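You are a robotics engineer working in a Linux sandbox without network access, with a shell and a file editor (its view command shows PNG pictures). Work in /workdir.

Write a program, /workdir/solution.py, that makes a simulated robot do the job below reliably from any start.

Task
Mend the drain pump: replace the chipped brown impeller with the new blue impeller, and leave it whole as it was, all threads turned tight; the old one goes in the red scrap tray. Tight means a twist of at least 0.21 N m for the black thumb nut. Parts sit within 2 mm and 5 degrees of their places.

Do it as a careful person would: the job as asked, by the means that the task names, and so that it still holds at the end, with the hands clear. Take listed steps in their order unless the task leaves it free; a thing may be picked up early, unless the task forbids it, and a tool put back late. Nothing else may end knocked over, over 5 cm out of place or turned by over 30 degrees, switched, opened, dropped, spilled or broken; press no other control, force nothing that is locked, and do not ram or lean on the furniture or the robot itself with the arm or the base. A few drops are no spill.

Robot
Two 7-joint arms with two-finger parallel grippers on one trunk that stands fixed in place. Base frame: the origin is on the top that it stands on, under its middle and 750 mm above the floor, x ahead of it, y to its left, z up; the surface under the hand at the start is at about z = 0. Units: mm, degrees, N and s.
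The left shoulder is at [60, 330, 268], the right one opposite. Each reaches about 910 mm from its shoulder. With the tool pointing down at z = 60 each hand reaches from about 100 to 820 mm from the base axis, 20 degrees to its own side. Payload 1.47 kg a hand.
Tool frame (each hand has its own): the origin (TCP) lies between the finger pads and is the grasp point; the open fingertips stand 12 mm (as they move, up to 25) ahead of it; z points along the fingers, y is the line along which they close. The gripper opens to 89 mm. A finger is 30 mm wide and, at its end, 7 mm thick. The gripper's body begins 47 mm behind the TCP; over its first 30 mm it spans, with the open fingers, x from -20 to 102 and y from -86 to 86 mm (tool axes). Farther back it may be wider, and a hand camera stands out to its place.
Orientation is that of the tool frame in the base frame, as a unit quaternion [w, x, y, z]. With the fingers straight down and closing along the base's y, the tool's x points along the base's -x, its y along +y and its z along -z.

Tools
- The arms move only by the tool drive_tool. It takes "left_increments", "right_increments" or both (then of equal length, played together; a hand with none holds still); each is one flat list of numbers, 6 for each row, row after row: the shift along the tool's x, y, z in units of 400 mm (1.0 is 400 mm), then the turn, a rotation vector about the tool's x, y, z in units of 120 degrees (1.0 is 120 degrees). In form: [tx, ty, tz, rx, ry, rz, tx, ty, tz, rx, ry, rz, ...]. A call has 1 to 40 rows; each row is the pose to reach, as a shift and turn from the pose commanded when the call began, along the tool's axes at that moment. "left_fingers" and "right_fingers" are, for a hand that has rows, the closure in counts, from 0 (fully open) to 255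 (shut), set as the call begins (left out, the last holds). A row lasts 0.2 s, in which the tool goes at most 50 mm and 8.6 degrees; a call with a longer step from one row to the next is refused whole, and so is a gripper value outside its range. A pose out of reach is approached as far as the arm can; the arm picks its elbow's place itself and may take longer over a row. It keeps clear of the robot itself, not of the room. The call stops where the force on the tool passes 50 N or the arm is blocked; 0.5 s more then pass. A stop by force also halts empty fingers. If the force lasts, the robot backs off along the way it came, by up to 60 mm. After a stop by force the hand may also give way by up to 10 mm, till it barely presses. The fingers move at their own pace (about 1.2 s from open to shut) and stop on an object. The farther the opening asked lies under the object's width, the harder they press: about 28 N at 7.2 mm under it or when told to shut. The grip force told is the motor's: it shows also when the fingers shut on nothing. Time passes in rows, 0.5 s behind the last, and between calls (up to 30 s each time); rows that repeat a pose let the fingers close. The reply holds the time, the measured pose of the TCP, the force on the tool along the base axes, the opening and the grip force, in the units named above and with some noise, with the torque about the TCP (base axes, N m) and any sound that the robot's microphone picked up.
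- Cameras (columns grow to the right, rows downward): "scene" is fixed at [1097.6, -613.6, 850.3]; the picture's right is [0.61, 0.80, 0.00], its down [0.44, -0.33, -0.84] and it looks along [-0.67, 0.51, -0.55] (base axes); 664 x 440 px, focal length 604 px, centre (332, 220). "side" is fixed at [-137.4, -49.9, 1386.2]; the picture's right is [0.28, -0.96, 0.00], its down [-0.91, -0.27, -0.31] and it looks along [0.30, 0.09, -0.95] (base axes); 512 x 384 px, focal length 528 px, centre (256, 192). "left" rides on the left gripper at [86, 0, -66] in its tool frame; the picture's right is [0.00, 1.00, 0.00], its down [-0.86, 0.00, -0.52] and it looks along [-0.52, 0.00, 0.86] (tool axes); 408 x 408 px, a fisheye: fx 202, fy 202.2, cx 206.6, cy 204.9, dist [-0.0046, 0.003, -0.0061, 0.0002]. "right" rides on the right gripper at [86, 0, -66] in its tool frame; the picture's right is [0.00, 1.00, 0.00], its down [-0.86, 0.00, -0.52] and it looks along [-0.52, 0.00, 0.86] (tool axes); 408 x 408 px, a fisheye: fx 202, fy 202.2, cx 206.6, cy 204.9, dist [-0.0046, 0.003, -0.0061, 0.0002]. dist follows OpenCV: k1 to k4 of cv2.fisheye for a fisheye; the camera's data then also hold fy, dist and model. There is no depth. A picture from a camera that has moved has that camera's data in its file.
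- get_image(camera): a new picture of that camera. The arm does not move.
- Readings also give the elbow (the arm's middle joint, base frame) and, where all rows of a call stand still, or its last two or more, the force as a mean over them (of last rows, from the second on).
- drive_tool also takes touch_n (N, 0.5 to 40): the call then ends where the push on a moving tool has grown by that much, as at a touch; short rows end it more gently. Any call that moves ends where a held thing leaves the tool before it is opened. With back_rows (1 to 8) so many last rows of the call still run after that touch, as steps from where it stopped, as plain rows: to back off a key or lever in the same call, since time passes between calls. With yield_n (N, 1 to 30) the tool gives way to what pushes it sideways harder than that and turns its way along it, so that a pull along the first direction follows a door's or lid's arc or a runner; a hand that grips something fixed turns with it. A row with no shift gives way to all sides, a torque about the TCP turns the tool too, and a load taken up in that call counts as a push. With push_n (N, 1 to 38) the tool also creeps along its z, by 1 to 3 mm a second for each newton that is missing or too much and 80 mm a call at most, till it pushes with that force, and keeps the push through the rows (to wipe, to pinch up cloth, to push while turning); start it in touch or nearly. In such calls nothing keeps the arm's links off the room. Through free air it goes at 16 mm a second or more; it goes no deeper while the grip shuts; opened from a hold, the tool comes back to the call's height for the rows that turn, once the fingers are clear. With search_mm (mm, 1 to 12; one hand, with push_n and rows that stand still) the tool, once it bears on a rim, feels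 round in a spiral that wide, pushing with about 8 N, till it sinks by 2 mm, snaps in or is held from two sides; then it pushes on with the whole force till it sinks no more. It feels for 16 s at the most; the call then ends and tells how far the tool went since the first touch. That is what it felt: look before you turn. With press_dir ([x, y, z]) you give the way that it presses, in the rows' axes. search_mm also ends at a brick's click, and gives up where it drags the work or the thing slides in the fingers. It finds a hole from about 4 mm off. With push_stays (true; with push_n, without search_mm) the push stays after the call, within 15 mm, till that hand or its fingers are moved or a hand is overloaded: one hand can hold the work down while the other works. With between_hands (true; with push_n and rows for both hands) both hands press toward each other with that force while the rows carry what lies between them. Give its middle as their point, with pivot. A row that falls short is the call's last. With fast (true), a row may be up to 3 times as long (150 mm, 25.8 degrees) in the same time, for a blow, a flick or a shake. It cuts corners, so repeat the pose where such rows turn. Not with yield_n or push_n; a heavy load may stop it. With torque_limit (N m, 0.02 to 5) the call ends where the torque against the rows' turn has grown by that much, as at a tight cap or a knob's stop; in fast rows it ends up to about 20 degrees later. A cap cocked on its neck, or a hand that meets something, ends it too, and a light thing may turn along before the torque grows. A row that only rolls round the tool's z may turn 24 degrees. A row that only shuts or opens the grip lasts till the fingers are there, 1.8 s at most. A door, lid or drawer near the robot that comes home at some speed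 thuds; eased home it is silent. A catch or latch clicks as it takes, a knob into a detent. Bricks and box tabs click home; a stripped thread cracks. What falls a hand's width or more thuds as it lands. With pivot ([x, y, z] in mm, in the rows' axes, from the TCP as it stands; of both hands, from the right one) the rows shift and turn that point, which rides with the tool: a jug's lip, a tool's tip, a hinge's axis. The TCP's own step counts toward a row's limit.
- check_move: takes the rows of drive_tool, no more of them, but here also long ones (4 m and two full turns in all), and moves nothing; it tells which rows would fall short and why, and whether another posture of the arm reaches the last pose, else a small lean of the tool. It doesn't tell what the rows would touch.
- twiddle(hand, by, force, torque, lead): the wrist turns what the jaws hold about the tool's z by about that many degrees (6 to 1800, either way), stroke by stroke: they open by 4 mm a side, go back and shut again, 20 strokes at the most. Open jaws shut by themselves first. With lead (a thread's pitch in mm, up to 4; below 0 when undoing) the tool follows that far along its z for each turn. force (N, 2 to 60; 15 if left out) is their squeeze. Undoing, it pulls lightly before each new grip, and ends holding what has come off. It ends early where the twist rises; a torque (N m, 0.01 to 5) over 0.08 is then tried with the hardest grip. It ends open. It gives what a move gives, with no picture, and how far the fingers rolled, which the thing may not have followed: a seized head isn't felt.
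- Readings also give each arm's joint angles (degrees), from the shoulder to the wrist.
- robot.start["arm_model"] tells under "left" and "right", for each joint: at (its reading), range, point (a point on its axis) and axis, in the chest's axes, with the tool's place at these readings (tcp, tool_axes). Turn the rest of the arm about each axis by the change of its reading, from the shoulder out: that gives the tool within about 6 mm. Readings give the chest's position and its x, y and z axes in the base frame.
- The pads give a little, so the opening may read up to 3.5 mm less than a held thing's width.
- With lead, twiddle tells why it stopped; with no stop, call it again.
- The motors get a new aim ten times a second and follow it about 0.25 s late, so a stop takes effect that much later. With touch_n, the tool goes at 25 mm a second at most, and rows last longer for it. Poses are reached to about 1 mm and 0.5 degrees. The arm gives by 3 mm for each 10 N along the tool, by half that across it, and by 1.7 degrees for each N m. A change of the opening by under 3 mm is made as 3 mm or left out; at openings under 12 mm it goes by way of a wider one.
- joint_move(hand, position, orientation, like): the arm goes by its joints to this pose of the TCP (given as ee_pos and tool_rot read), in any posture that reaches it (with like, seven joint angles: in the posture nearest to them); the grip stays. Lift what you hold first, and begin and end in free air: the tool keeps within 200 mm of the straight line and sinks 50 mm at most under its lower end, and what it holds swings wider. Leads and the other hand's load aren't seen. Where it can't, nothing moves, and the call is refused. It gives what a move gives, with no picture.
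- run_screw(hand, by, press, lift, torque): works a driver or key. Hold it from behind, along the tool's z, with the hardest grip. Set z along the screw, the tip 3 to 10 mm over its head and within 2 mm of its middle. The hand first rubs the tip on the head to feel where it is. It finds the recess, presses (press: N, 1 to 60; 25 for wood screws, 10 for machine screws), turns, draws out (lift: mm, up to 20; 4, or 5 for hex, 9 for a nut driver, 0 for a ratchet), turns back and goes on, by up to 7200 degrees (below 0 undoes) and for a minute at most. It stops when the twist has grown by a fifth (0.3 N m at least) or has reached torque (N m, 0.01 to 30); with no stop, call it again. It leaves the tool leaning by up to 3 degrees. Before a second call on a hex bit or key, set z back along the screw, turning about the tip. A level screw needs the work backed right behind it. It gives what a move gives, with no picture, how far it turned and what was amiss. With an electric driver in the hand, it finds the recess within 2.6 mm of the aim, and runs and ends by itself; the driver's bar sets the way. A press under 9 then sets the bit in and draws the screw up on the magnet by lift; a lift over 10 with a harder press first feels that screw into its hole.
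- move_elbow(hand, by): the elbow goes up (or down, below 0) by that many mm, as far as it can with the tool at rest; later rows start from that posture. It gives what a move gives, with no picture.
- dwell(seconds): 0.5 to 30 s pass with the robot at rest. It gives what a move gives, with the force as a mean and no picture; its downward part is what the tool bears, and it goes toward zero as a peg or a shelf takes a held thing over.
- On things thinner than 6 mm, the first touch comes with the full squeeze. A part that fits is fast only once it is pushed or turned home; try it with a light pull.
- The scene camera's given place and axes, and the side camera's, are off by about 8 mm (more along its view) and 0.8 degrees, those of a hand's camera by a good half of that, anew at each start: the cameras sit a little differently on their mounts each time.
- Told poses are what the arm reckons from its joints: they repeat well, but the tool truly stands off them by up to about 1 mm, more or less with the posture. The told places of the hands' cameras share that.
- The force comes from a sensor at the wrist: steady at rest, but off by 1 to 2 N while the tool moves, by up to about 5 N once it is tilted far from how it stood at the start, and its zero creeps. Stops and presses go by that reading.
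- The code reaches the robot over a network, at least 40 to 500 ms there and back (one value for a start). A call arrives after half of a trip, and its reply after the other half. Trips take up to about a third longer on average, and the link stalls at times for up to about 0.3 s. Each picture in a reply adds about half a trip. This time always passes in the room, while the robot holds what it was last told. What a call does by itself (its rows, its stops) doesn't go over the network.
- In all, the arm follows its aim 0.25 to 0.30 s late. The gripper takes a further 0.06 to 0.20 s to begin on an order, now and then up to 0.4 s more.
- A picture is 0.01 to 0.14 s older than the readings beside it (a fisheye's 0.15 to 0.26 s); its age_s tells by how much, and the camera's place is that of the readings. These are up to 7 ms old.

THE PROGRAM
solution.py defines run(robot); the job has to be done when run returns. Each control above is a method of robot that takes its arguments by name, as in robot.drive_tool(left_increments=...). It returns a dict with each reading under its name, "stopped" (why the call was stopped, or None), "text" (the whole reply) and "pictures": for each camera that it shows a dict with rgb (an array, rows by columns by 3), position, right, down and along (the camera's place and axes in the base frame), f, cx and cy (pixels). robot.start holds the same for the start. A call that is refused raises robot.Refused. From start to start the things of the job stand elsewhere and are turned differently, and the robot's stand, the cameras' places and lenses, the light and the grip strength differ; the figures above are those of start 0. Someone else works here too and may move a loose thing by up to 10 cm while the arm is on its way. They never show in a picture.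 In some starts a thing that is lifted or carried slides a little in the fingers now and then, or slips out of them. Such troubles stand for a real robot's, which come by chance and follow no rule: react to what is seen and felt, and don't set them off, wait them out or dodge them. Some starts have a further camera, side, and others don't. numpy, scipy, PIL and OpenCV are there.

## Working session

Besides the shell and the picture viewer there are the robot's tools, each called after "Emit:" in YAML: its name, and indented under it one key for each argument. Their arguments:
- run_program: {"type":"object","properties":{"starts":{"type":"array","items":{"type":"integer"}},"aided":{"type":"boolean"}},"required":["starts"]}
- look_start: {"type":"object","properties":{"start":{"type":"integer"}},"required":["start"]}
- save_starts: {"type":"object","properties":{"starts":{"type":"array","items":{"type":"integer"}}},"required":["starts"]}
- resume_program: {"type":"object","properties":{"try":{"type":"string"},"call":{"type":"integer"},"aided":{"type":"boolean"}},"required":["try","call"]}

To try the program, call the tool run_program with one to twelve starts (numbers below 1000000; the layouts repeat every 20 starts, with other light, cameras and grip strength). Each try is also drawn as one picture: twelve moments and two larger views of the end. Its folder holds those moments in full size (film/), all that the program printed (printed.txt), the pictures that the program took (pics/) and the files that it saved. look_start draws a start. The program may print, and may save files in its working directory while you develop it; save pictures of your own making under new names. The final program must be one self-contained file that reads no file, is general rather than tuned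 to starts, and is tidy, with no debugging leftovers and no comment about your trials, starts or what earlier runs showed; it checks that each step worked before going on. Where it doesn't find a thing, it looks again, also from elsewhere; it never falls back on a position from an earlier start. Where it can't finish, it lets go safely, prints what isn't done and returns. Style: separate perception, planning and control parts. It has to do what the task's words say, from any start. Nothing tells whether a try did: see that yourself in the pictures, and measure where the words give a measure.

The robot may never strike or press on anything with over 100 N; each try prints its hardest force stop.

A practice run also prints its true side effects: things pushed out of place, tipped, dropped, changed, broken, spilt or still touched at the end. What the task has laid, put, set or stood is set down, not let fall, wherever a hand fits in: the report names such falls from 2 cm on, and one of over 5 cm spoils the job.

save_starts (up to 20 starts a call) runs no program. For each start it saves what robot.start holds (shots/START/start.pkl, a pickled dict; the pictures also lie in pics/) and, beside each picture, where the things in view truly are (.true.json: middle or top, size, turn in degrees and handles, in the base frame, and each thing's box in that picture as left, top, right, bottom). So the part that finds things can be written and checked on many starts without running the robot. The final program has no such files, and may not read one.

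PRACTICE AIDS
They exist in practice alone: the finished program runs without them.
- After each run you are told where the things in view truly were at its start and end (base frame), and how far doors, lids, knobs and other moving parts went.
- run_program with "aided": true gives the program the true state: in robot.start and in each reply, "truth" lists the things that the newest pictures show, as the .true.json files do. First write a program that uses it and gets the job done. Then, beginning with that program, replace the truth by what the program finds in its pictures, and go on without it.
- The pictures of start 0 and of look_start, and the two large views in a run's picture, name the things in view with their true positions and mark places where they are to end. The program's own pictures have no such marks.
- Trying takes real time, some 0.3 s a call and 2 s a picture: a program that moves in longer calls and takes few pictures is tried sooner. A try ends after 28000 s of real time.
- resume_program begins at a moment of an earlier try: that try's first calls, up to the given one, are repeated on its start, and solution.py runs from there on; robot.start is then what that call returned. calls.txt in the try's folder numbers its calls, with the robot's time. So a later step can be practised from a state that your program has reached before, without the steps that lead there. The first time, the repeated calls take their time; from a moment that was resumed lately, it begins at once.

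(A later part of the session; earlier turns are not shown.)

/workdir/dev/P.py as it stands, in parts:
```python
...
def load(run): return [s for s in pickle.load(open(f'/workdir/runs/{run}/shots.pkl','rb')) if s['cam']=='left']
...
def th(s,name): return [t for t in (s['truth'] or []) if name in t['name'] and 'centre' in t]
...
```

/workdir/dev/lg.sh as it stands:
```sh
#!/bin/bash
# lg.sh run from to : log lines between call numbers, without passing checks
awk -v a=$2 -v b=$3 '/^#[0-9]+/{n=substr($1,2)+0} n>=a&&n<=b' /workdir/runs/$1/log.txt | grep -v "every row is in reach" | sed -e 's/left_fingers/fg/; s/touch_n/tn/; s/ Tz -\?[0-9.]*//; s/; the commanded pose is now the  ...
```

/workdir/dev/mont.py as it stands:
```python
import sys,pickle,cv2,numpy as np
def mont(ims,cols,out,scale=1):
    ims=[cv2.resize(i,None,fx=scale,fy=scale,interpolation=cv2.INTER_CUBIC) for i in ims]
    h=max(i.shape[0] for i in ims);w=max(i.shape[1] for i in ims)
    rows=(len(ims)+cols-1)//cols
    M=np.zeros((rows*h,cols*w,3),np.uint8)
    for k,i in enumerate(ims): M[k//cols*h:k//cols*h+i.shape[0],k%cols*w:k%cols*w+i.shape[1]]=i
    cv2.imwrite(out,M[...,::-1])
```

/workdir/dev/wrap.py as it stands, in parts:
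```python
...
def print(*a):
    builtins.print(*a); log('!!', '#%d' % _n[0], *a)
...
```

Emit:
run_program:
  starts: [3,41,42,44,45,46,47,50,51,52,54,57]
  aided: true

```text
start 3: the program ran to its end; ended at 1155 s after 337 calls; force stops 0; side effects: none; picture: runs/018_start3/film.png
truly, at the start (base frame, mm): pump motor middle [328.0, -230.0, 59.0], turned -144.0 degrees; new blue impeller middle [250.0, 26.0, 18.0], turned 130.0 degrees; pump cover middle [323.0, -217.0, 98.0], turned -144.0 degrees; black thumb nut middle [375.0, -196.0, 114.0], turned -144.0 degrees; black thumb nut middle [286.0, -260.0, 114.0], turned -144.0 degrees; scrap top [262.0, 258.0, 4.0], turned -78.0 degrees; bagged beige trousers middle [352.0, -573.0, 29.0], turned -103.0 degrees; open laundry bag middle [365.0, -577.0, 21.0]; folded sarong middle [353.0, -574.0, 9.0], turned -103.0 degrees; paper slip middle [624.0, -470.0, 1.0], its own corners [[616.0, -429.0, 0.0], [588.0, -493.0, 0.0], [632.0, -512.0, 0.0], [660.0, -448.0, 0.0]], 100% lying open; perfume spray bottle middle [629.0, -307.0, 29.0], turned 173.0 degrees; pump parts board middle [246.0, 22.0, 4.0], turned -82.0 degrees; drain pump leaflet middle [564.0, 76.0, 133.0], turned -90.0 degrees; folded sweater middle [811.0, -583.0, 129.0], turned -97.0 degrees; perfume bottle trigger middle [662.0, -238.0, 29.0], turned to -0.0 degrees (shut 0.0, open 16.0); folded shirt middle [820.0, -558.0, 101.0], turned -92.0 degrees
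truly, at the end (base frame, mm): pump motor middle [328.0, -229.0, 59.0], turned -144.0 degrees; new blue impeller middle [328.0, -230.0, 82.0], turned 126.0 degrees; pump cover middle [323.0, -217.0, 98.0], turned -144.0 degrees; black thumb nut middle [375.0, -195.0, 114.0], turned 98.0 degrees; black thumb nut middle [286.0, -260.0, 114.0], turned -171.0 degrees; chipped brown impeller middle [261.0, 259.0, 14.0], turned 45.0 degrees; scrap top [262.0, 258.0, 4.0], turned -78.0 degrees; drain pump leaflet middle [564.0, 76.0, 133.0], turned -90.0 degrees; red scrap tray middle [262.0, 258.0, 15.0], turned -78.0 degrees; pump parts board middle [246.0, 22.0, 4.0], turned -82.0 degrees; bagged beige trousers middle [352.0, -573.0, 29.0], turned -103.0 degrees; open laundry bag middle [365.0, -577.0, 21.0]; folded sarong middle [353.0, -574.0, 9.0], turned -103.0 degrees
truly, parts that move: perfume bottle trigger turns from 0 (shut) to 16 (open) degrees: -0 at the start, -0 to -0 on the way, -0 at the end
The pump is mended.

start 41: the program ran to its end; ended at 1420 s after 403 calls; force stops 0; side effects: none; picture: runs/018_start41/film.png
truly, at the start (base frame, mm): pump motor middle [218.0, -201.0, 59.0], turned -35.0 degrees; new blue impeller middle [242.0, 74.0, 18.0], turned 22.0 degrees; pump cover middle [208.0, -210.0, 98.0], turned -35.0 degrees; black thumb nut middle [170.0, -168.0, 114.0], turned -35.0 degrees; black thumb nut middle [260.0, -230.0, 114.0], turned -35.0 degrees; chipped brown impeller middle [218.0, -201.0, 82.0], turned -35.0 degrees; scrap top [267.0, 269.0, 4.0], turned -86.0 degrees; pump parts board middle [299.0, 49.0, 4.0], turned -80.0 degrees; drain pump leaflet middle [550.0, 90.0, 133.0],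 turned -90.0 degrees; bagged beige trousers middle [352.0, -573.0, 29.0], turned -103.0 degrees; open laundry bag middle [365.0, -577.0, 21.0]; perfume spray bottle middle [629.0, -307.0, 29.0], turned 173.0 degrees; folded sarong middle [353.0, -574.0, 9.0], turned -103.0 degrees
truly, at the end (base frame, mm): pump motor middle [208.0, -199.0, 59.0], turned -38.0 degrees; new blue impeller middle [208.0, -199.0, 82.0], turned -38.0 degrees; pump cover middle [198.0, -207.0, 98.0], turned -38.0 degrees; black thumb nut middle [163.0, -163.0, 114.0], turned -95.0 degrees; black thumb nut middle [249.0, -231.0, 114.0], turned 13.0 degrees; chipped brown impeller middle [266.0, 268.0, 14.0], turned -135.0 degrees; scrap top [267.0, 269.0, 4.0], turned -86.0 degrees; drain pump leaflet middle [552.0, 92.0, 133.0], turned -90.0 degrees; pump parts board middle [299.0, 49.0, 4.0], turned -80.0 degrees; red scrap tray middle [267.0, 269.0, 15.0], turned -86.0 degrees; bagged beige trousers middle [352.0, -573.0, 29.0], turned -103.0 degrees; open laundry bag middle [365.0, -577.0, 21.0]; folded sarong middle [353.0, -574.0, 9.0], turned -103.0 degrees
truly, parts that move: perfume bottle trigger turns from 0 (shut) to 16 (open) degrees: -0 at the start, -0 to -0 on the way, -0 at the end
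Trying to put the cover back: the fingers met something on their way down.
Trying to put the cover back: the cover didn't go onto its place.
The pump is mended.

start 42: the program ran to its end; ended at 1182 s after 328 calls; force stops 0; side effects: none; picture: runs/018_start42/film.png
truly, at the start (base frame, mm): pump motor middle [288.0, -138.0, 59.0], turned -45.0 degrees; new blue impeller middle [334.0, 47.0, 18.0], turned -136.0 degrees; pump cover middle [276.0, -146.0, 98.0], turned -45.0 degrees; black thumb nut middle [247.0, -97.0, 114.0], turned -45.0 degrees; black thumb nut middle [325.0, -175.0, 114.0], turned -45.0 degrees; chipped brown impeller middle [288.0, -138.0, 82.0], turned -45.0 degrees; scrap top [256.0, 318.0, 4.0], turned -88.0 degrees; drain pump leaflet middle [546.0, 103.0, 133.0], turned -87.0 degrees; pump parts board middle [302.0, 93.0, 4.0], turned -100.0 degrees; perfume spray bottle middle [629.0, -257.0, 29.0], turned 173.0 degrees; bagged beige trousers middle [352.0, -523.0, 29.0], turned -103.0 degrees; open laundry bag middle [365.0, -527.0, 21.0]; folded sarong middle [353.0, -524.0, 9.0], turned -103.0 degrees; red scrap tray middle [256.0, 318.0, 15.0], turned -88.0 degrees; perfume bottle trigger middle [662.0, -188.0, 29.0], turned to -0.0 degrees (shut 0.0, open 16.0); paper slip middle [624.0, -420.0, 1.0], its own corners [[616.0, -379.0, 0.0], [588.0, -443.0, 0.0], [632.0, -462.0, 0.0], [660.0, -398.0, 0.0]], 100% lying open
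truly, at the end (base frame, mm): pump motor middle [288.0, -138.0, 59.0], turned -45.0 degrees; new blue impeller middle [288.0, -138.0, 82.0], turned 135.0 degrees; pump cover middle [276.0, -146.0, 98.0], turned -45.0 degrees; black thumb nut middle [247.0, -96.0, 114.0], turned -81.0 degrees; black thumb nut middle [324.0, -175.0, 114.0], turned -133.0 degrees; chipped brown impeller middle [276.0, 319.0, 14.0], turned -180.0 degrees; scrap top [256.0, 318.0, 4.0], turned -88.0 degrees; drain pump leaflet middle [546.0, 103.0, 133.0], turned -87.0 degrees; pump parts board middle [302.0, 93.0, 4.0], turned -100.0 degrees; red scrap tray middle [256.0, 318.0, 15.0], turned -88.0 degrees; bagged beige trousers middle [352.0, -523.0, 29.0], turned -103.0 degrees; open laundry bag middle [365.0, -527.0, 21.0]; folded sarong middle [353.0, -524.0, 9.0], turned -103.0 degrees
truly, parts that move: perfume bottle trigger turns from 0 (shut) to 16 (open) degrees: -0 at the start, -0 to -0 on the way, -0 at the end
The pump is mended.

start 44: the program ran to its end; ended at 1261 s after 326 calls; force stops 0; side effects: none; picture: runs/018_start44/film.png
truly, at the start (base frame, mm): pump motor middle [225.0, -263.0, 59.0], turned -98.0 degrees; new blue impeller middle [189.0, -5.0, 18.0], turned 91.0 degrees; pump cover middle [212.0, -258.0, 98.0], turned -98.0 degrees; black thumb nut middle [232.0, -206.0, 114.0], turned -98.0 degrees; black thumb nut middle [218.0, -315.0, 114.0], turned -98.0 degrees; scrap top [261.0, 214.0, 4.0], turned -85.0 degrees; drain pump leaflet middle [552.0, 69.0, 133.0], turned -94.0 degrees; pump parts board middle [279.0, 26.0, 4.0], turned -98.0 degrees; bagged beige trousers middle [352.0, -573.0, 29.0],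 turned -103.0 degrees; perfume bottle trigger middle [662.0, -238.0, 29.0], turned to -0.0 degrees (shut 0.0, open 16.0); open laundry bag middle [365.0, -577.0, 21.0]; folded sarong middle [353.0, -574.0, 9.0], turned -103.0 degrees; perfume spray bottle middle [629.0, -307.0, 29.0], turned 173.0 degrees; red scrap tray middle [261.0, 214.0, 15.0], turned -85.0 degrees
truly, at the end (base frame, mm): pump motor middle [225.0, -263.0, 59.0], turned -98.0 degrees; new blue impeller middle [225.0, -264.0, 82.0], turned 173.0 degrees; pump cover middle [212.0, -258.0, 98.0], turned -98.0 degrees; black thumb nut middle [232.0, -206.0, 114.0], turned -92.0 degrees; black thumb nut middle [218.0, -315.0, 114.0], turned -76.0 degrees; chipped brown impeller middle [262.0, 214.0, 14.0], turned -135.0 degrees; scrap top [261.0, 214.0, 4.0], turned -85.0 degrees; drain pump leaflet middle [552.0, 69.0, 133.0], turned -94.0 degrees; red scrap tray middle [261.0, 214.0, 15.0], turned -85.0 degrees; pump parts board middle [279.0, 26.0, 4.0], turned -98.0 degrees; bagged beige trousers middle [352.0, -573.0, 29.0], turned -103.0 degrees; open laundry bag middle [365.0, -577.0, 21.0]; folded sarong middle [353.0, -574.0, 9.0], turned -103.0 degrees
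truly, parts that move: perfume bottle trigger turns from 0 (shut) to 16 (open) degrees: -0 at the start, -0 to -0 on the way, -0 at the end
The pump is mended.

start 45: the program ran to its end; ended at 1318 s after 369 calls; force stops 0; side effects: none; picture: runs/018_start45/film.png
truly, at the start (base frame, mm): pump motor middle [246.0, -156.0, 59.0], turned -26.0 degrees; new blue impeller middle [292.0, 130.0, 18.0], turned -112.0 degrees; pump cover middle [238.0, -167.0, 98.0], turned -26.0 degrees; black thumb nut middle [194.0, -131.0, 114.0], turned -26.0 degrees; black thumb nut middle [293.0, -179.0, 114.0], turned -26.0 degrees; chipped brown impeller middle [246.0, -156.0, 82.0], turned -26.0 degrees; scrap top [317.0, 304.0, 4.0], turned -107.0 degrees; drain pump leaflet middle [597.0, 123.0, 133.0], turned -94.0 degrees; pump parts board middle [348.0, 104.0, 4.0], turned -85.0 degrees; perfume spray bottle middle [679.0, -257.0, 29.0], turned 173.0 degrees; bagged beige trousers middle [402.0, -523.0, 29.0], turned -103.0 degrees; open laundry bag middle [415.0, -527.0, 21.0]; folded sarong middle [403.0, -524.0, 9.0], turned -103.0 degrees; red scrap tray middle [317.0, 304.0, 15.0], turned -107.0 degrees
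truly, at the end (base frame, mm): pump motor middle [247.0, -156.0, 59.0], turned -26.0 degrees; new blue impeller middle [247.0, -156.0, 82.0], turned 154.0 degrees; pump cover middle [238.0, -166.0, 98.0], turned -25.0 degrees; black thumb nut middle [194.0, -130.0, 114.0], turned -53.0 degrees; black thumb nut middle [293.0, -178.0, 114.0], turned -44.0 degrees; chipped brown impeller middle [317.0, 304.0, 14.0], turned -150.0 degrees; scrap top [317.0, 304.0, 4.0], turned -107.0 degrees; pump parts board middle [348.0, 104.0, 4.0], turned -85.0 degrees; drain pump leaflet middle [597.0, 123.0, 133.0], turned -94.0 degrees; red scrap tray middle [317.0, 304.0, 15.0], turned -107.0 degrees; bagged beige trousers middle [402.0, -523.0, 29.0], turned -103.0 degrees; open laundry bag middle [415.0, -527.0, 21.0]; folded sarong middle [403.0, -524.0, 9.0], turned -103.0 degrees
Trying to fit the blue impeller: the blue impeller no longer lies where it was seen.
The pump is mended.

start 46: the program ran to its end; ended at 1201 s after 350 calls; force stops 0; side effects: none; picture: runs/018_start46/film.png
truly, at the start (base frame, mm): pump motor middle [223.0, -248.0, 59.0], turned -73.0 degrees; new blue impeller middle [325.0, -33.0, 18.0], turned 151.0 degrees; pump cover middle [209.0, -249.0, 98.0], turned -73.0 degrees; black thumb nut middle [206.0, -193.0, 114.0], turned -73.0 degrees; black thumb nut middle [238.0, -298.0, 114.0], turned -73.0 degrees; scrap top [264.0, 251.0, 4.0], turned -91.0 degrees; bagged beige trousers middle [352.0, -573.0, 29.0], turned -103.0 degrees; open laundry bag middle [365.0, -577.0, 21.0]; folded sarong middle [353.0, -574.0, 9.0], turned -103.0 degrees; paper slip middle [624.0, -470.0, 1.0], its own corners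 [[616.0, -429.0, 0.0], [588.0, -493.0, 0.0], [632.0, -512.0, 0.0], [660.0, -448.0, 0.0]], 100% lying open; pump parts board middle [301.0, 29.0, 4.0], turned -100.0 degrees; perfume spray bottle middle [629.0, -307.0, 29.0], turned 173.0 degrees; drain pump leaflet middle [541.0, 107.0, 133.0], turned -93.0 degrees
truly, at the end (base frame, mm): pump motor middle [223.0, -248.0, 59.0], turned -73.0 degrees; new blue impeller middle [223.0, -248.0, 82.0], turned 17.0 degrees; pump cover middle [210.0, -249.0, 98.0], turned -73.0 degrees; black thumb nut middle [206.0, -192.0, 114.0], turned -89.0 degrees; black thumb nut middle [238.0, -298.0, 114.0], turned 173.0 degrees; chipped brown impeller middle [264.0, 250.0, 14.0], turned -128.0 degrees; scrap top [264.0, 251.0, 4.0], turned -91.0 degrees; drain pump leaflet middle [541.0, 107.0, 133.0], turned -93.0 degrees; pump parts board middle [301.0, 29.0, 4.0], turned -100.0 degrees; red scrap tray middle [264.0, 251.0, 15.0], turned -91.0 degrees; bagged beige trousers middle [352.0, -573.0, 29.0], turned -103.0 degrees; open laundry bag middle [365.0, -577.0, 21.0]; folded sarong middle [353.0, -574.0, 9.0], turned -103.0 degrees
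truly, parts that move: perfume bottle trigger turns from 0 (shut) to 16 (open) degrees: -0 at the start, -0 to -0 on the way, -0 at the end
The pump is mended.

start 47: the program ran to its end; ended at 1221 s after 345 calls; force stops 0; side effects: none; picture: runs/018_start47/film.png
truly, at the start (base frame, mm): pump motor middle [179.0, -165.0, 59.0], turned -89.0 degrees; new blue impeller middle [200.0, 4.0, 18.0], turned 159.0 degrees; pump cover middle [166.0, -163.0, 98.0], turned -89.0 degrees; black thumb nut middle [178.0, -107.0, 114.0], turned -89.0 degrees; black thumb nut middle [180.0, -217.0, 114.0], turned -89.0 degrees; chipped brown impeller middle [179.0, -165.0, 82.0], turned -89.0 degrees; scrap top [208.0, 242.0, 4.0], turned -95.0 degrees; bagged beige trousers middle [302.0, -573.0, 29.0], turned -103.0 degrees; open laundry bag middle [315.0, -577.0, 21.0]; drain pump leaflet middle [490.0, 93.0, 133.0], turned -88.0 degrees; folded sarong middle [303.0, -574.0, 9.0], turned -103.0 degrees; paper slip middle [574.0, -470.0, 1.0], its own corners [[566.0, -428.0, 0.0], [538.0, -493.0, 0.0], [582.0, -512.0, 0.0], [610.0, -448.0, 0.0]], 100% lying open; perfume spray bottle middle [579.0, -307.0, 29.0], turned 173.0 degrees; folded sweater middle [761.0, -582.0, 129.0], turned -97.0 degrees; pump parts board middle [212.0, 53.0, 4.0], turned -87.0 degrees; folded shirt middle [770.0, -558.0, 101.0], turned -92.0 degrees
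truly, at the end (base frame, mm): pump motor middle [179.0, -165.0, 59.0], turned -89.0 degrees; new blue impeller middle [179.0, -165.0, 82.0], turned 91.0 degrees; pump cover middle [165.0, -162.0, 98.0], turned -89.0 degrees; black thumb nut middle [178.0, -107.0, 114.0], turned -147.0 degrees; black thumb nut middle [179.0, -217.0, 114.0], turned -158.0 degrees; chipped brown impeller middle [209.0, 241.0, 14.0], turned -145.0 degrees; scrap top [208.0, 242.0, 4.0], turned -95.0 degrees; drain pump leaflet middle [490.0, 93.0, 133.0], turned -88.0 degrees; pump parts board middle [212.0, 53.0, 4.0], turned -87.0 degrees; bagged beige trousers middle [302.0, -573.0, 29.0], turned -103.0 degrees; red scrap tray middle [208.0, 242.0, 15.0], turned -95.0 degrees; open laundry bag middle [315.0, -577.0, 21.0]; folded sarong middle [303.0, -574.0, 9.0], turned -103.0 degrees
truly, parts that move: perfume bottle trigger turns from 0 (shut) to 16 (open) degrees: -0 at the start, -0 to -0 on the way, -0 at the end
The pump is mended.

start 50: the program ran to its end; ended at 1154 s after 333 calls; force stops 0; side effects: none; picture: runs/018_start50/film.png
truly, at the start (base frame, mm): pump motor middle [334.0, -239.0, 59.0], turned -103.0 degrees; new blue impeller middle [258.0, 16.0, 18.0], turned -13.0 degrees; pump cover middle [322.0, -233.0, 98.0], turned -103.0 degrees; black thumb nut middle [347.0, -182.0, 114.0], turned -103.0 degrees; black thumb nut middle [323.0, -290.0, 114.0], turned -103.0 degrees; scrap top [249.0, 243.0, 4.0], turned -96.0 degrees; drain pump leaflet middle [544.0, 58.0, 133.0], turned -84.0 degrees; bagged beige trousers middle [352.0, -573.0, 29.0], turned -103.0 degrees; open laundry bag middle [365.0, -577.0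, 21.0]; folded sarong middle [353.0, -574.0, 9.0], turned -103.0 degrees; paper slip middle [624.0, -470.0, 1.0], its own corners [[616.0, -428.0, 0.0], [588.0, -493.0, 0.0], [632.0, -512.0, 0.0], [660.0, -448.0, 0.0]], 100% lying open; pump parts board middle [261.0, 49.0, 4.0], turned -86.0 degrees; perfume spray bottle middle [629.0, -307.0, 29.0], turned 173.0 degrees; red scrap tray middle [249.0, 243.0, 15.0], turned -96.0 degrees; perfume bottle trigger middle [662.0, -238.0, 29.0], turned to -0.0 degrees (shut 0.0, open 16.0)
truly, at the end (base frame, mm): pump motor middle [334.0, -239.0, 59.0], turned -103.0 degrees; new blue impeller middle [334.0, -239.0, 82.0], turned 77.0 degrees; pump cover middle [322.0, -233.0, 98.0], turned -102.0 degrees; black thumb nut middle [347.0, -182.0, 114.0], turned -127.0 degrees; black thumb nut middle [323.0, -290.0, 114.0], turned -46.0 degrees; chipped brown impeller middle [250.0, 243.0, 14.0], turned -150.0 degrees; scrap top [249.0, 243.0, 4.0], turned -96.0 degrees; drain pump leaflet middle [544.0, 58.0, 133.0], turned -84.0 degrees; pump parts board middle [261.0, 49.0, 4.0], turned -86.0 degrees; red scrap tray middle [249.0, 243.0, 15.0], turned -96.0 degrees; bagged beige trousers middle [352.0, -573.0, 29.0], turned -103.0 degrees; open laundry bag middle [365.0, -577.0, 21.0]; folded sarong middle [353.0, -574.0, 9.0], turned -103.0 degrees
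truly, parts that move: perfume bottle trigger turns from 0 (shut) to 16 (open) degrees: -0 at the start, -0 to -0 on the way, -0 at the end
The pump is mended.

start 51: the program ran to its end; ended at 1188 s after 325 calls; force stops 0; side effects: none; picture: runs/018_start51/film.png
truly, at the start (base frame, mm): pump motor middle [276.0, -202.0, 59.0], turned -110.0 degrees; new blue impeller middle [247.0, 9.0, 18.0], turned 132.0 degrees; pump cover middle [265.0, -195.0, 98.0], turned -110.0 degrees; black thumb nut middle [296.0, -148.0, 114.0], turned -110.0 degrees; black thumb nut middle [259.0, -251.0, 114.0], turned -110.0 degrees; chipped brown impeller middle [276.0, -202.0, 82.0], turned -110.0 degrees; scrap top [302.0, 269.0, 4.0], turned -90.0 degrees; drain pump leaflet middle [590.0, 98.0, 133.0], turned -90.0 degrees; bagged beige trousers middle [402.0, -523.0, 29.0], turned -103.0 degrees; open laundry bag middle [415.0, -527.0, 21.0]; folded sarong middle [403.0, -524.0, 9.0], turned -103.0 degrees; pump parts board middle [342.0, 87.0, 4.0], turned -91.0 degrees; perfume bottle trigger middle [712.0, -188.0, 29.0], turned to -0.0 degrees (shut 0.0, open 16.0); perfume spray bottle middle [679.0, -257.0, 29.0], turned 173.0 degrees
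truly, at the end (base frame, mm): pump motor middle [276.0, -202.0, 59.0], turned -110.0 degrees; new blue impeller middle [276.0, -202.0, 82.0], turned 160.0 degrees; pump cover middle [264.0, -195.0, 98.0], turned -110.0 degrees; black thumb nut middle [296.0, -147.0, 114.0], turned -129.0 degrees; black thumb nut middle [258.0, -251.0, 114.0], turned -59.0 degrees; chipped brown impeller middle [301.0, 268.0, 14.0], turned -150.0 degrees; scrap top [302.0, 269.0, 4.0], turned -90.0 degrees; pump parts board middle [342.0, 87.0, 4.0], turned -91.0 degrees; red scrap tray middle [302.0, 269.0, 15.0], turned -90.0 degrees; drain pump leaflet middle [590.0, 98.0, 133.0], turned -90.0 degrees; bagged beige trousers middle [402.0, -523.0, 29.0], turned -103.0 degrees; open laundry bag middle [415.0, -527.0, 21.0]; folded sarong middle [403.0, -524.0, 9.0], turned -103.0 degrees
truly, parts that move: perfume bottle trigger turns from 0 (shut) to 16 (open) degrees: -0 at the start, -0 to -0 on the way, -0 at the end
The pump is mended.

start 52: the program ran to its end; ended at 1580 s after 524 calls; force stops 0; side effects: none; picture: runs/018_start52/film.png
truly, at the start (base frame, mm): pump motor middle [283.0, -192.0, 59.0], turned -76.0 degrees; new blue impeller middle [203.0, -29.0, 18.0], turned -66.0 degrees; pump cover middle [269.0, -193.0, 98.0], turned -76.0 degrees; black thumb nut middle [269.0, -136.0, 114.0], turned -76.0 degrees; black thumb nut middle [296.0, -243.0, 114.0], turned -76.0 degrees; scrap top [245.0, 230.0, 4.0], turned -98.0 degrees; bagged beige trousers middle [352.0, -573.0, 29.0], turned -103.0 degrees; open laundry bag middle [365.0, -577.0, 21.0]; folded sarong middle [353.0, -574.0, 9.0], turned -103.0 degrees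; drain pump leaflet middle [543.0, 64.0, 133.0], turned -93.0 degrees; pump parts board middle [293.0, 30.0, 4.0], turned -101.0 degrees; paper slip middle [624.0, -470.0, 1.0], its own corners [[616.0, -429.0, 0.0], [588.0, -493.0, 0.0], [632.0, -512.0, 0.0], [660.0, -448.0, 0.0]], 100% lying open; perfume spray bottle middle [629.0, -307.0, 29.0], turned 173.0 degrees; red scrap tray middle [245.0, 230.0, 15.0], turned -98.0 degrees; folded sweater middle [811.0, -583.0, 129.0], turned -97.0 degrees
truly, at the end (base frame, mm): pump motor middle [283.0, -192.0, 59.0], turned -75.0 degrees; new blue impeller middle [283.0, -192.0, 82.0], turned -166.0 degrees; pump cover middle [268.0, -192.0, 98.0], turned -76.0 degrees; black thumb nut middle [268.0, -136.0, 114.0], turned -128.0 degrees; black thumb nut middle [296.0, -242.0, 114.0], turned -175.0 degrees; chipped brown impeller middle [245.0, 230.0, 14.0], turned -162.0 degrees; scrap top [245.0, 230.0, 4.0], turned -98.0 degrees; drain pump leaflet middle [563.0, 150.0, 133.0], turned -92.0 degrees; red scrap tray middle [245.0, 230.0, 15.0], turned -98.0 degrees; pump parts board middle [293.0, 30.0, 4.0], turned -101.0 degrees; bagged beige trousers middle [352.0, -573.0, 29.0], turned -103.0 degrees; open laundry bag middle [365.0, -577.0, 21.0]; folded sarong middle [353.0, -574.0, 9.0], turned -103.0 degrees
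truly, parts that move: perfume bottle trigger turns from 0 (shut) to 16 (open) degrees: -0 at the start, -0 to -0 on the way, -0 at the end
Trying to take off the cover: the cover slipped out of the fingers.
Trying to take off the cover: the cover is not to be seen.
Trying to take off the cover: the cover is not to be seen.
The pump is mended.

start 54: the program ran to its end; ended at 1198 s after 333 calls; force stops 0; side effects: none; picture: runs/018_start54/film.png
truly, at the start (base frame, mm): pump motor middle [355.0, -180.0, 59.0], turned -80.0 degrees; new blue impeller middle [227.0, 37.0, 18.0], turned -62.0 degrees; pump cover middle [341.0, -179.0, 98.0], turned -80.0 degrees; black thumb nut middle [345.0, -123.0, 114.0], turned -80.0 degrees; black thumb nut middle [364.0, -231.0, 114.0], turned -80.0 degrees; scrap top [266.0, 230.0, 4.0], turned -71.0 degrees; pump parts board middle [299.0, 32.0, 4.0], turned -93.0 degrees; drain pump leaflet middle [562.0, 71.0, 133.0], turned -91.0 degrees; bagged beige trousers middle [352.0, -573.0, 29.0], turned -103.0 degrees; perfume spray bottle middle [629.0, -307.0, 29.0], turned 173.0 degrees; red scrap tray middle [266.0, 230.0, 15.0], turned -71.0 degrees; open laundry bag middle [365.0, -577.0, 21.0]; folded sarong middle [353.0, -574.0, 9.0], turned -103.0 degrees
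truly, at the end (base frame, mm): pump motor middle [354.0, -180.0, 59.0], turned -80.0 degrees; new blue impeller middle [354.0, -180.0, 82.0], turned -170.0 degrees; pump cover middle [340.0, -179.0, 98.0], turned -81.0 degrees; black thumb nut middle [344.0, -123.0, 114.0], turned -96.0 degrees; black thumb nut middle [363.0, -231.0, 114.0], turned -142.0 degrees; chipped brown impeller middle [266.0, 230.0, 14.0], turned -135.0 degrees; scrap top [266.0, 230.0, 4.0], turned -71.0 degrees; drain pump leaflet middle [562.0, 71.0, 133.0], turned -91.0 degrees; red scrap tray middle [266.0, 230.0, 15.0], turned -71.0 degrees; pump parts board middle [299.0, 32.0, 4.0], turned -93.0 degrees; bagged beige trousers middle [352.0, -573.0, 29.0], turned -103.0 degrees; open laundry bag middle [365.0, -577.0, 21.0]; folded sarong middle [353.0, -574.0, 9.0], turned -103.0 degrees
truly, parts that move: perfume bottle trigger turns from 0 (shut) to 16 (open) degrees: -0 at the start, -0 to -0 on the way, -0 at the end
The pump is mended.

start 57: the program ran to its end; ended at 1284 s after 328 calls; force stops 0; side effects: none; picture: runs/018_start57/film.png
truly, at the start (base frame, mm): pump motor middle [349.0, -165.0, 59.0], turned -56.0 degrees; new blue impeller middle [208.0, 70.0, 16.0], turned 162.0 degrees; pump cover middle [336.0, -170.0, 98.0], turned -56.0 degrees; black thumb nut middle [316.0, -117.0, 114.0], turned -56.0 degrees; black thumb nut middle [378.0, -208.0, 114.0], turned -56.0 degrees; chipped brown impeller middle [349.0, -165.0, 82.0], turned -56.0 degrees; scrap top [257.0, 232.0, 4.0], turned -90.0 degrees; drain pump leaflet middle [560.0, 50.0, 133.0], turned -90.0 degrees; pump parts board middle [307.0, 47.0, 4.0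], turned -91.0 degrees; perfume spray bottle middle [629.0, -307.0, 29.0], turned 173.0 degrees; red scrap tray middle [257.0, 232.0, 15.0], turned -90.0 degrees; perfume bottle trigger middle [662.0, -238.0, 29.0], turned to -0.0 degrees (shut 0.0, open 16.0); bagged beige trousers middle [352.0, -573.0, 29.0], turned -103.0 degrees; open laundry bag middle [365.0, -577.0, 21.0]; folded sarong middle [353.0, -574.0, 9.0], turned -103.0 degrees; paper slip middle [624.0, -470.0, 1.0], its own corners [[616.0, -429.0, 0.0], [588.0, -493.0, 0.0], [632.0, -512.0, 0.0], [660.0, -448.0, 0.0]], 100% lying open
truly, at the end (base frame, mm): pump motor middle [348.0, -165.0, 59.0], turned -56.0 degrees; new blue impeller middle [348.0, -165.0, 82.0], turned 124.0 degrees; pump cover middle [336.0, -170.0, 98.0], turned -56.0 degrees; black thumb nut middle [316.0, -117.0, 114.0], turned -78.0 degrees; black thumb nut middle [377.0, -208.0, 114.0], turned 178.0 degrees; chipped brown impeller middle [258.0, 233.0, 14.0], turned -160.0 degrees; scrap top [257.0, 232.0, 4.0], turned -90.0 degrees; pump parts board middle [307.0, 47.0, 4.0], turned -91.0 degrees; drain pump leaflet middle [560.0, 50.0, 133.0], turned -90.0 degrees; red scrap tray middle [257.0, 232.0, 15.0], turned -90.0 degrees; bagged beige trousers middle [352.0, -573.0, 29.0], turned -103.0 degrees; open laundry bag middle [365.0, -577.0, 21.0]; folded sarong middle [353.0, -574.0, 9.0], turned -103.0 degrees
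truly, parts that move: perfume bottle trigger turns from 0 (shut) to 16 (open) degrees: -0 at the start, -0 to -0 on the way, -0 at the end
The pump is mended.
```

```bash
cd /workdir; grep -n "^!!\|^==" runs/018_start41/log.txt runs/018_start52/log.txt | cut -c6-150; cat > dev/leaf.py <<'E'
from P import *
for run in sys.argv[2:]:
    last=None
    for i,s in enumerate(load(run)):
        t=th(s,sys.argv[1])
        if t and (t[0]['centre'],t[0]['yaw'])!=last: last=(t[0]['centre'],t[0]['yaw']); print(run,'pic',i,s['tag'],last)
E
cd dev; python3 leaf.py leaflet 018_start41 018_start52
```

```text
018_start41/log.txt:1:== make room for the left arm #0 w0
018_start41/log.txt:7:== find the pump, the board and the tray #5 w11
018_start41/log.txt:38:== find the blue impeller #23 w100
018_start41/log.txt:52:== take off the first thumb nut #33 w117
018_start41/log.txt:90:== take off the second thumb nut #62 w498
018_start41/log.txt:128:== take off the cover #91 w815
018_start41/log.txt:150:== put the brown impeller in the scrap tray #108 w855
018_start41/log.txt:210:== fit the blue impeller #160 w971
018_start41/log.txt:266:== put the cover back #203 w1048
018_start41/log.txt:279:!! #212 Trying to put the cover back: the fingers met something on their way down.
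018_start41/log.txt:321:!! #242 Trying to put the cover back: the cover didn't go onto its place.
018_start41/log.txt:375:== screw on the first thumb nut #282 w1261
018_start41/log.txt:443:== screw on the second thumb nut #333 w1563
018_start41/log.txt:519:== check that the first thumb nut is still tight #392 w1992
018_start41/log.txt:533:== take the hands clear #401 w2022
018_start41/log.txt:536:!! #403 The pump is mended.
018_start52/log.txt:1:== make room for the left arm #0 w0
018_start52/log.txt:6:== find the pump, the board and the tray #4 w10
018_start52/log.txt:31:== find the blue impeller #20 w67
018_start52/log.txt:45:== take off the first thumb nut #30 w87
018_start52/log.txt:85:== take off the second thumb nut #61 w439
018_start52/log.txt:122:== take off the cover #89 w766
018_start52/log.txt:131:!! #95 Trying to take off the cover: the cover slipped out of the fingers.
018_start52/log.txt:241:!! #182 Trying to take off the cover: the cover is not to be seen.
018_start52/log.txt:355:!! #274 Trying to take off the cover: the cover is not to be seen.
018_start52/log.txt:394:== put the brown impeller in the scrap tray #305 w1335
018_start52/log.txt:450:== fit the blue impeller #353 w1459
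018_start52/log.txt:506:== put the cover back #396 w1548
018_start52/log.txt:544:== screw on the first thumb nut #423 w1621
018_start52/log.txt:600:== screw on the second thumb nut #464 w1928
018_start52/log.txt:664:== check that the first thumb nut is still tight #513 w2230
018_start52/log.txt:678:== take the hands clear #522 w2264
018_start52/log.txt:681:!! #524 The pump is mended.
018_start41 pic 0 #7 ([550.0, 90.0, 133.0], -90.0)
018_start41 pic 41 #218 ([552.0, 92.0, 133.0], -90.0)
018_start52 pic 0 #6 ([543.0, 64.0, 133.0], -93.0)
018_start52 pic 29 #190 ([521.0, 153.0, 133.0], -98.0)
018_start52 pic 33 #212 ([526.0, 154.0, 133.0], -97.0)
018_start52 pic 34 #214 ([552.0, 147.0, 133.0], -90.0)
018_start52 pic 48 #274 ([562.0, 150.0, 133.0], -92.0)
018_start52 pic 49 #280 ([563.0, 150.0, 133.0], -92.0)
```

```bash
cd /workdir; dev/lg.sh 018_start52 92 305 200 | grep -v "check l\|find_rectangle\|find_pump" | sed 's/motor [-0-9, ]*; blue [-0-9, ]*; //; s/; nut.*//; s/ w[0-9]* drive//' | cut -c1-170 | head -170
```

```text
#92 pic20 cover 269,-193,98 -75 0
  * follow_pump [282.9 -191.9 0.0] y-75.4 t0.0ag 0.74 0.1s
  * find_on_pegs cover -0.5ag 0.72 0.1s
#93 t529 L8 tn=6.0 -> [282.7 -192.1 133.4] y179.7 t179.7 F [-0.4, 0.1, 0.5] op 44.7 J 49 19 73  head pan, tilt: [1.7, 63.3]
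#94 t531 L1 fg=255.0 -> [282.7 -192.0 133.2] y179.7 t179.7 F [-0.3, 0.2, 0.4] op 28.1 J 49 19 73  head pan, tilt: [1.7, 63.3]
#95 t534 L14 tn=10.0 -> [282.9 -192.0 188.3] y179.7 t179.7 F [-0.1, 0.4, 0.3] op 0.0 J 49 20 72  head pan, tilt: [1.7, 63.3] | row 14: the held thing left the tool
!! #95 Trying to take off the cover: the cover slipped out of the fingers.
#96 t538 L11 tn=12.0 -> [283.0 -192.2 238.8] y179.7 t179.7 F [-0.3, 0.4, 0.1] op 0.0 J 49 20 71  head pan, tilt: [1.7, 63.3]
#97 t542 L16  -> [329.6 140.4 339.2] y-143.6 t179.9 F [-0.1, 0.2, 0.5] op 0.0 J 30 3 69  head pan, tilt: [1.7, 63.3]
#98 t543 w787 joint L0 position=[330.0, 140.0, 340.0] like=[35.0, -29.0, 0.0, 125.0, 0.0, 83.0, 71.5] -> [329.4 140.2 340.1] y-143.7 t179.9 F [0.1, 0.1, 0.4] op 0.0 J 32 
#99 t548 L20  -> [311.5 -21.0 310.1] y77.2 t180.0 F [-0.5, 0.6, 0.2] op 0.0 J 56 -1 -48  head pan, tilt: [1.7, 63.3]
#100 t551 L13  -> [300.9 -110.6 309.9] y0.1 t179.9 F [-0.3, 0.1, 0.4] op 0.0 J 59 2 -118  head pan, tilt: [1.7, 63.3]
#101 pic21 cover 270,-193,98 -76 0
#102 t555 L12  -> [300.3 130.1 309.4] y0.2 t180.0 F [0.2, 0.3, 0.6] op 0.0 J 55 -11 -133  head pan, tilt: [1.7, 63.3]
#103 pic22 cover 270,-193,98 -76 0
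#104 t563 L14  -> [250.2 -200.0 309.9] y0.2 t179.9 F [-0.1, 0.6, 0.7] op 0.0 J 66 5 -108  head pan, tilt: [1.7, 63.3]
#105 pic23 cover 270,-193,98 -76 0
#106 t571 L16  -> [261.2 209.7 310.0] y0.1 t180.0 F [-0.3, 0.3, 0.4] op 0.0 J 53 -14 -134  head pan, tilt: [1.7, 63.3]
#107 pic24 cover 270,-193,98 -76 0
#108 t580 L12  -> [380.3 -0.4 310.0] y0.2 t180.0 F [-0.6, 0.3, 0.4] op 0.0 J 60 -14 -133  head pan, tilt: [1.7, 63.3]
#109 pic25 cover 270,-193,98 -76 0
#111 t593 L20  -> [257.2 -142.3 224.4] y133.7 t179.8 F [0.1, 0.3, 0.7] op 0.0 J 69 -2 20  head pan, tilt: [1.7, 63.3]
#112 t596 L9  -> [215.3 -191.2 225.1] y179.7 t179.8 F [0.0, 0.4, 0.8] op 0.0 J 80 -8 71  head pan, tilt: [1.7, 63.3]
#113 pic26 cover 270,-193,98 -76 0
#114 t599 L7  -> [282.7 -191.7 224.9] y179.7 t179.8 F [-0.2, 0.3, 0.8] op 0.0 J 74 -9 64  head pan, tilt: [1.7, 63.3]
#115 pic27 cover 270,-193,98 -76 0
  * find_on_pegs cover -0.6ag 0.74 0.1s
  * find_on_pegs cover -0.3ag 0.64 0.1s
#117 t603 L6 fg=127.0 -> [282.8 -192.0 171.2] y179.7 t179.8 F [-0.5, 0.3, 0.5] op 43.9 J 74 -8 64  head pan, tilt: [1.7, 63.3]
#118 pic28 cover 270,-193,98 -76 0
  * follow_pump [282.8 -191.8 0.0] y-75.4 t0.0ag 0.75 0.1s
  * find_on_pegs cover -0.4ag 0.70 0.1s
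#119 t606 L8 tn=6.0 -> [283.1 -191.8 133.6] y179.7 t179.8 F [0.2, 0.1, 0.5] op 43.9 J 74 -8 63  head pan, tilt: [1.7, 63.3]
#120 t608 L1 fg=255.0 -> [283.1 -191.8 133.8] y179.7 t179.8 F [0.2, 0.2, 0.7] op 28.1 J 74 -8 63  head pan, tilt: [1.7, 63.3]
#121 t611 L14 tn=10.0 -> [283.4 -191.7 187.9] y179.7 t179.9 F [0.1, 0.2, 0.4] op 28.1 J 73 -8 64  head pan, tilt: [1.7, 63.3]
#123 t617 L20  -> [468.8 -228.2 109.0] y-177.5 t179.7 F [-0.2, 0.1, 0.1] op 28.1 J 59 -10 52  head pan, tilt: [1.7, 63.3]
#124 t620 L6  -> [508.0 -235.6 91.2] y-176.7 t179.7 F [-0.1, 0.1, 0.2] op 28.1 J 54 -13 52  head pan, tilt: [1.7, 63.3]
#125 t624 L21 tn=3.5 -> [507.9 -236.9 61.7] y-176.7 t179.7 F [0.1, 0.5, 0.9] op 28.1 J 53 -6 53  head pan, tilt: [1.7, 63.3] | row 19: TOUCH
#126 t626 L1 fg=129.0 -> [507.9 -236.9 61.7] y-176.7 t179.7 F [0.0, 0.4, 0.6] op 43.9 J 53 -6 53  head pan, tilt: [1.7, 63.3]
#127 t628 L4  -> [507.3 -235.0 99.7] y-176.7 t179.8 F [0.1, 0.3, 0.4] op 43.9 J 52 -5 53  head pan, tilt: [1.7, 63.3]
  * sight_part cover[] 0.0s
  * find_part coverNone 0.0s
  * sight_part cover[] 0.0s
  * sight_part cover[] 0.0s
  * sight_part cover[] 0.0s
  * sight_part cover[] 0.0s
!! #182 Trying to take off the cover: the cover is not to be seen.
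#183 t651 L10 tn=12.0 -> [507.4 -235.1 100.0] y-176.7 t179.8 F [0.2, 0.4, 0.4] op 43.9 J 52 -5 53  head pan, tilt: [1.7, 63.3]
#184 t657 L20  -> [332.0 141.8 339.7] y-161.4 t179.6 F [-0.4, 0.4, 0.3] op 43.9 J 50 -12 59  head pan, tilt: [1.7, 63.3]
#185 t658 L3  -> [332.0 141.5 339.7] y-161.5 t179.6 F [-0.3, 0.4, 0.3] op 43.9 J 50 -12 59  head pan, tilt: [1.7, 63.3]
#186 t660 L3  -> [329.7 139.1 339.8] y-161.5 t179.7 F [0.0, 0.3, 0.2] op 43.9 J 50 -11 59  head pan, tilt: [1.7, 63.3]
#187 t661 w934 joint L0 position=[330.0, 140.0, 340.0] like=[35.0, -29.0, 0.0, 125.0, 0.0, 83.0, 53.9] -> [329.6 140.1 339.5] y-161.4 t179.7 F [-0.1, 0.4, 0.5] op 43.9 J 
#188 t666 L20  -> [309.3 -35.8 310.5] y59.2 t179.9 F [-0.1, 0.3, 0.4] op 43.9 J 59 -3 -64  head pan, tilt: [1.7, 63.3]
#189 t669 L11  -> [300.8 -110.0 311.1] y0.1 t179.7 F [-0.3, 0.5, 0.6] op 43.9 J 61 0 -118  head pan, tilt: [1.7, 63.3]
#190 pic29 cover 494,-238,26 -72 0
#191 t673 L12  -> [300.3 130.0 310.5] y0.1 t179.7 F [-0.1, 0.2, 0.6] op 43.9 J 55 -12 -133  head pan, tilt: [1.7, 63.3]
#192 pic30 cover 494,-238,26 -72 0
  * sight_part cover[] 0.0s
#205 t686 L20  -> [247.7 -123.4 230.0] y128.0 t179.7 F [0.4, 0.1, 0.5] op 43.9 J 50 17 16  head pan, tilt: [1.7, 63.3]
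#206 t688 L6  -> [238.9 -166.5 230.6] y150.0 t179.9 F [-0.7, 0.2, 0.5] op 43.9 J 54 17 42  head pan, tilt: [1.7, 63.3]
#207 pic31 cover 494,-238,26 -72 0
#208 t691 L8  -> [342.6 -225.6 230.5] y150.0 t179.9 F [-0.1, 0.1, 0.3] op 43.9 J 54 11 36  head pan, tilt: [1.7, 63.3]
#209 pic32 cover 494,-238,26 -72 0
  * sight_part cover[[485, -39, 38], [241, -390, 10], [438, 27, 50], [274, -394, 10], [334, -407, 10]] 0.1s
#211 t696 L12  -> [418.1 -39.1 127.4] y-180.0 t179.8 F [-0.1, 0.0, 0.5] op 43.9 J 42 3 46  head pan, tilt: [1.7, 63.3]
#212 pic33 cover 494,-238,26 -72 0
#213 t699 L7  -> [485.1 -40.2 154.8] y-179.9 t179.3 F [-1.2, 0.6, 2.4] op 43.9 J 39 2 42  head pan, tilt: [1.7, 63.3]
#214 pic34 cover 494,-238,26 -72 0
  * sight_part cover[] 0.1s
  * find_part coverNone 0.1s
  * sight_part cover[] 0.0s
  * find_part coverNone 0.0s
#227 t708 L13  -> [404.2 -31.5 139.3] y-120.3 t179.8 F [-0.1, 0.4, 0.4] op 43.9 J 49 -2 105  head pan, tilt: [1.7, 63.3]
#228 pic35 cover 494,-238,26 -72 0
#229 t711 L7  -> [437.7 27.1 139.2] y-119.9 t179.8 F [-0.2, -0.1, 0.7] op 43.9 J 44 -5 97  head pan, tilt: [1.7, 63.3]
#230 pic36 cover 494,-238,26 -72 0
  * sight_part cover[] 0.1s
  * find_part coverNone 0.1s
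#232 t715 L12  -> [267.0 -15.3 230.3] y-119.9 t179.8 F [-0.1, 0.2, 0.4] op 43.9 J 52 5 117  head pan, tilt: [1.7, 63.3]
#233 pic37 cover 494,-238,26 -72 0
#234 t718 L8  -> [326.5 87.7 230.5] y-120.0 t179.7 F [0.0, -0.2, 0.7] op 43.9 J 48 -5 104  head pan, tilt: [1.7, 63.3]
#235 pic38 cover 494,-238,26 -72 0
  * sight_part cover[[32, 1, 18], [13, 31, 14], [289, -125, 10]] 0.1s
#240 t726 L20  -> [57.7 69.3 312.8] y102.9 t179.8 F [-0.3, 0.3, 0.4] op 43.9 J 95 -3 15  head pan, tilt: [1.7, 63.3]
#241 t728 L5  -> [32.7 67.2 309.4] y90.0 t179.9 F [-0.1, 0.2, 0.5] op 43.9 J 99 -2 7  head pan, tilt: [1.7, 63.3]
#242 pic39 cover 494,-238,26 -72 0
#243 t730 L7  -> [32.4 0.3 308.8] y90.0 t179.9 F [-0.1, 0.5, 0.3] op 43.9 J 99 -3 6  head pan, tilt: [1.7, 63.3]
#244 pic40 cover 494,-238,26 -72 0
  * sight_part cover[[11, -16, 18], [32, 12, 54]] 0.2s
  * find_part coverNone 97.7s
#253 t769 L20  -> [71.3 -2.8 309.0] y-30.0 t179.8 F [-0.1, 0.1, 0.7] op 43.9 J 123 -27 -107  head pan, tilt: [1.7, 63.3]
#254 t770 L1  -> [71.3 -2.8 309.0] y-30.0 t179.8 F [-0.3, 0.2, 0.5] op 43.9 J 123 -27 -107  head pan, tilt: [1.7, 63.3]
#255 pic41 cover 494,-238,26 -72 0
#256 t773 L7  -> [13.9 30.9 308.8] y-29.9 t180.0 F [-0.3, -0.1, 0.4] op 43.9 J 125 -19 -98  head pan, tilt: [1.7, 63.3]
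#257 pic42 cover 494,-238,26 -72 0
  * sight_part cover[] 0.1s
  * find_part coverNone 0.1s
#260 t780 L20  -> [226.7 -55.6 98.8] y102.0 t179.7 F [-0.3, 0.1, 0.1] op 43.9 J 93 -26 -13  head pan, tilt: [1.7, 63.3]
#261 t782 L6  -> [255.8 -67.6 99.3] y120.0 t179.7 F [-0.1, 0.7, 0.2] op 43.9 J 91 -27 0  head pan, tilt: [1.7, 63.3]
#262 pic43 cover 494,-238,26 -72 0
#263 t785 L8  -> [289.4 -124.9 156.8] y120.0 t179.7 F [-0.1, 0.5, 0.6] op 43.9 J 92 -30 -3  head pan, tilt: [1.7, 63.3]
#264 pic44 cover 494,-238,26 -72 0
  * sight_part cover[] 0.2s
  * find_part coverNone 0.2s
#266 t790 L16  -> [191.4 231.1 229.4] y-179.9 t179.8 F [-0.1, 0.3, 0.4] op 43.9 J 63 -16 58  head pan, tilt: [1.7, 63.3]
#267 pic45 cover 494,-238,26 -72 0
#268 t793 L8  -> [311.4 230.9 230.2] y-179.9 t179.8 F [-0.2, 0.2, 0.5] op 43.9 J 65 -34 48  head pan, tilt: [1.7, 63.3]
#269 pic46 cover 494,-238,26 -72 0
  * sight_part cover[[501, 290, 10]] 0.1s
#271 t798 L14  -> [467.7 232.2 172.0] y-120.1 t179.9 F [0.0, 0.1, 0.7] op 43.9 J 65 -50 80  head pan, tilt: [1.7, 63.3]
#272 pic47 cover 494,-238,26 -72 0
#273 t801 L8  -> [501.6 290.9 125.1] y-120.1 t179.8 F [-1.4, 0.7, 2.9] op 44.5 J 65 -60 59  head pan, tilt: [1.7, 63.3]
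#274 pic48 cover 494,-238,26 -72 0
  * sight_part cover[[537, 299, 34]] 0.1s
  * find_part coverNone 59.1s
!! #274 Trying to take off the cover: the cover is not to be seen.
#275 t835 L10 tn=12.0 -> [501.4 289.9 174.7] y-120.1 t179.9 F [0.1, 0.0, 0.8] op 43.9 J 66 -60 67  head pan, tilt: [1.7, 63.3]
#276 t838 L14  -> [330.0 139.6 340.3] y-147.4 t179.7 F [-0.4, 0.2, 0.6] op 43.9 J 72 -27 83  head pan, tilt: [1.7, 63.3]
#277 t840 w1290 joint L0 position=[330.0, 140.0, 340.0] like=[35.0, -29.0, 0.0, 125.0, 0.0, 83.0, 67.5] -> [330.2 139.5 339.8] y-147.4 t179.9 F [-0.1, 0.4, 0.3] op 43.9 J
#278 t845 L20  -> [309.4 -24.5 310.6] y72.4 t179.8 F [-0.2, 0.2, 0.5] op 43.9 J 58 -3 -52  head pan, tilt: [1.7, 63.3]
#279 t849 L13  -> [298.3 -109.5 309.9] y0.0 t179.7 F [0.1, 0.2, 0.4] op 43.9 J 61 0 -118  head pan, tilt: [1.7, 63.3]
#280 pic49 cover 494,-238,26 -72 0
#281 t852 L11  -> [300.3 130.5 310.3] y-0.3 t179.8 F [0.0, 0.3, 0.5] op 43.9 J 56 -12 -133  head pan, tilt: [1.7, 63.3]
#282 pic50 cover 494,-238,26 -72 0
  * sight_part cover[] 0.0s
#295 t866 L20  -> [261.1 -122.8 229.9] y109.4 t179.8 F [-0.6, 0.7, 0.6] op 43.9 J 55 11 -3  head pan, tilt: [1.7, 63.3]
#296 t868 L5  -> [257.0 -146.4 229.8] y120.0 t179.7 F [0.0, 0.5, 0.4] op 43.9 J 56 11 8  head pan, tilt: [1.7, 63.3]
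#297 pic51 cover 494,-238,26 -72 0
#298 t871 L8  -> [316.4 -250.1 229.7] y119.9 t179.7 F [0.0, 0.2, 0.5] op 43.9 J 59 10 9  head pan, tilt: [1.7, 63.3]
#299 pic52 cover 494,-238,26 -72 0
  * sight_part cover[[504, -233, 14], [92, -312, 54], [240, -388, 10], [289, -253, 54], [273, -394, 10]] 0.1s
#302 t876 L12  -> [471.2 -175.1 103.2] y119.9 t179.9 F [-0.2, 0.7, 0.7] op 43.9 J 46 6 -6  head pan, tilt: [1.7, 63.3]
#303 pic53 cover 494,-238,26 -72 0
#304 t879 L7  -> [504.0 -233.3 103.3] y119.7 t179.9 F [-0.2, 0.4, 0.5] op 43.9 J 50 5 -6  head pan, tilt: [1.7, 63.3]
#305 pic54 cover 494,-238,26 -72 0
  * sight_part cover[[515, -257, 22]] 0.1s
  * find_part cover[507.8 -236.6 0.0] y-71.6 t0.0ag 0.75 0.73 4.3s
== put the brown impeller in the scrap tray #305 w1335
```

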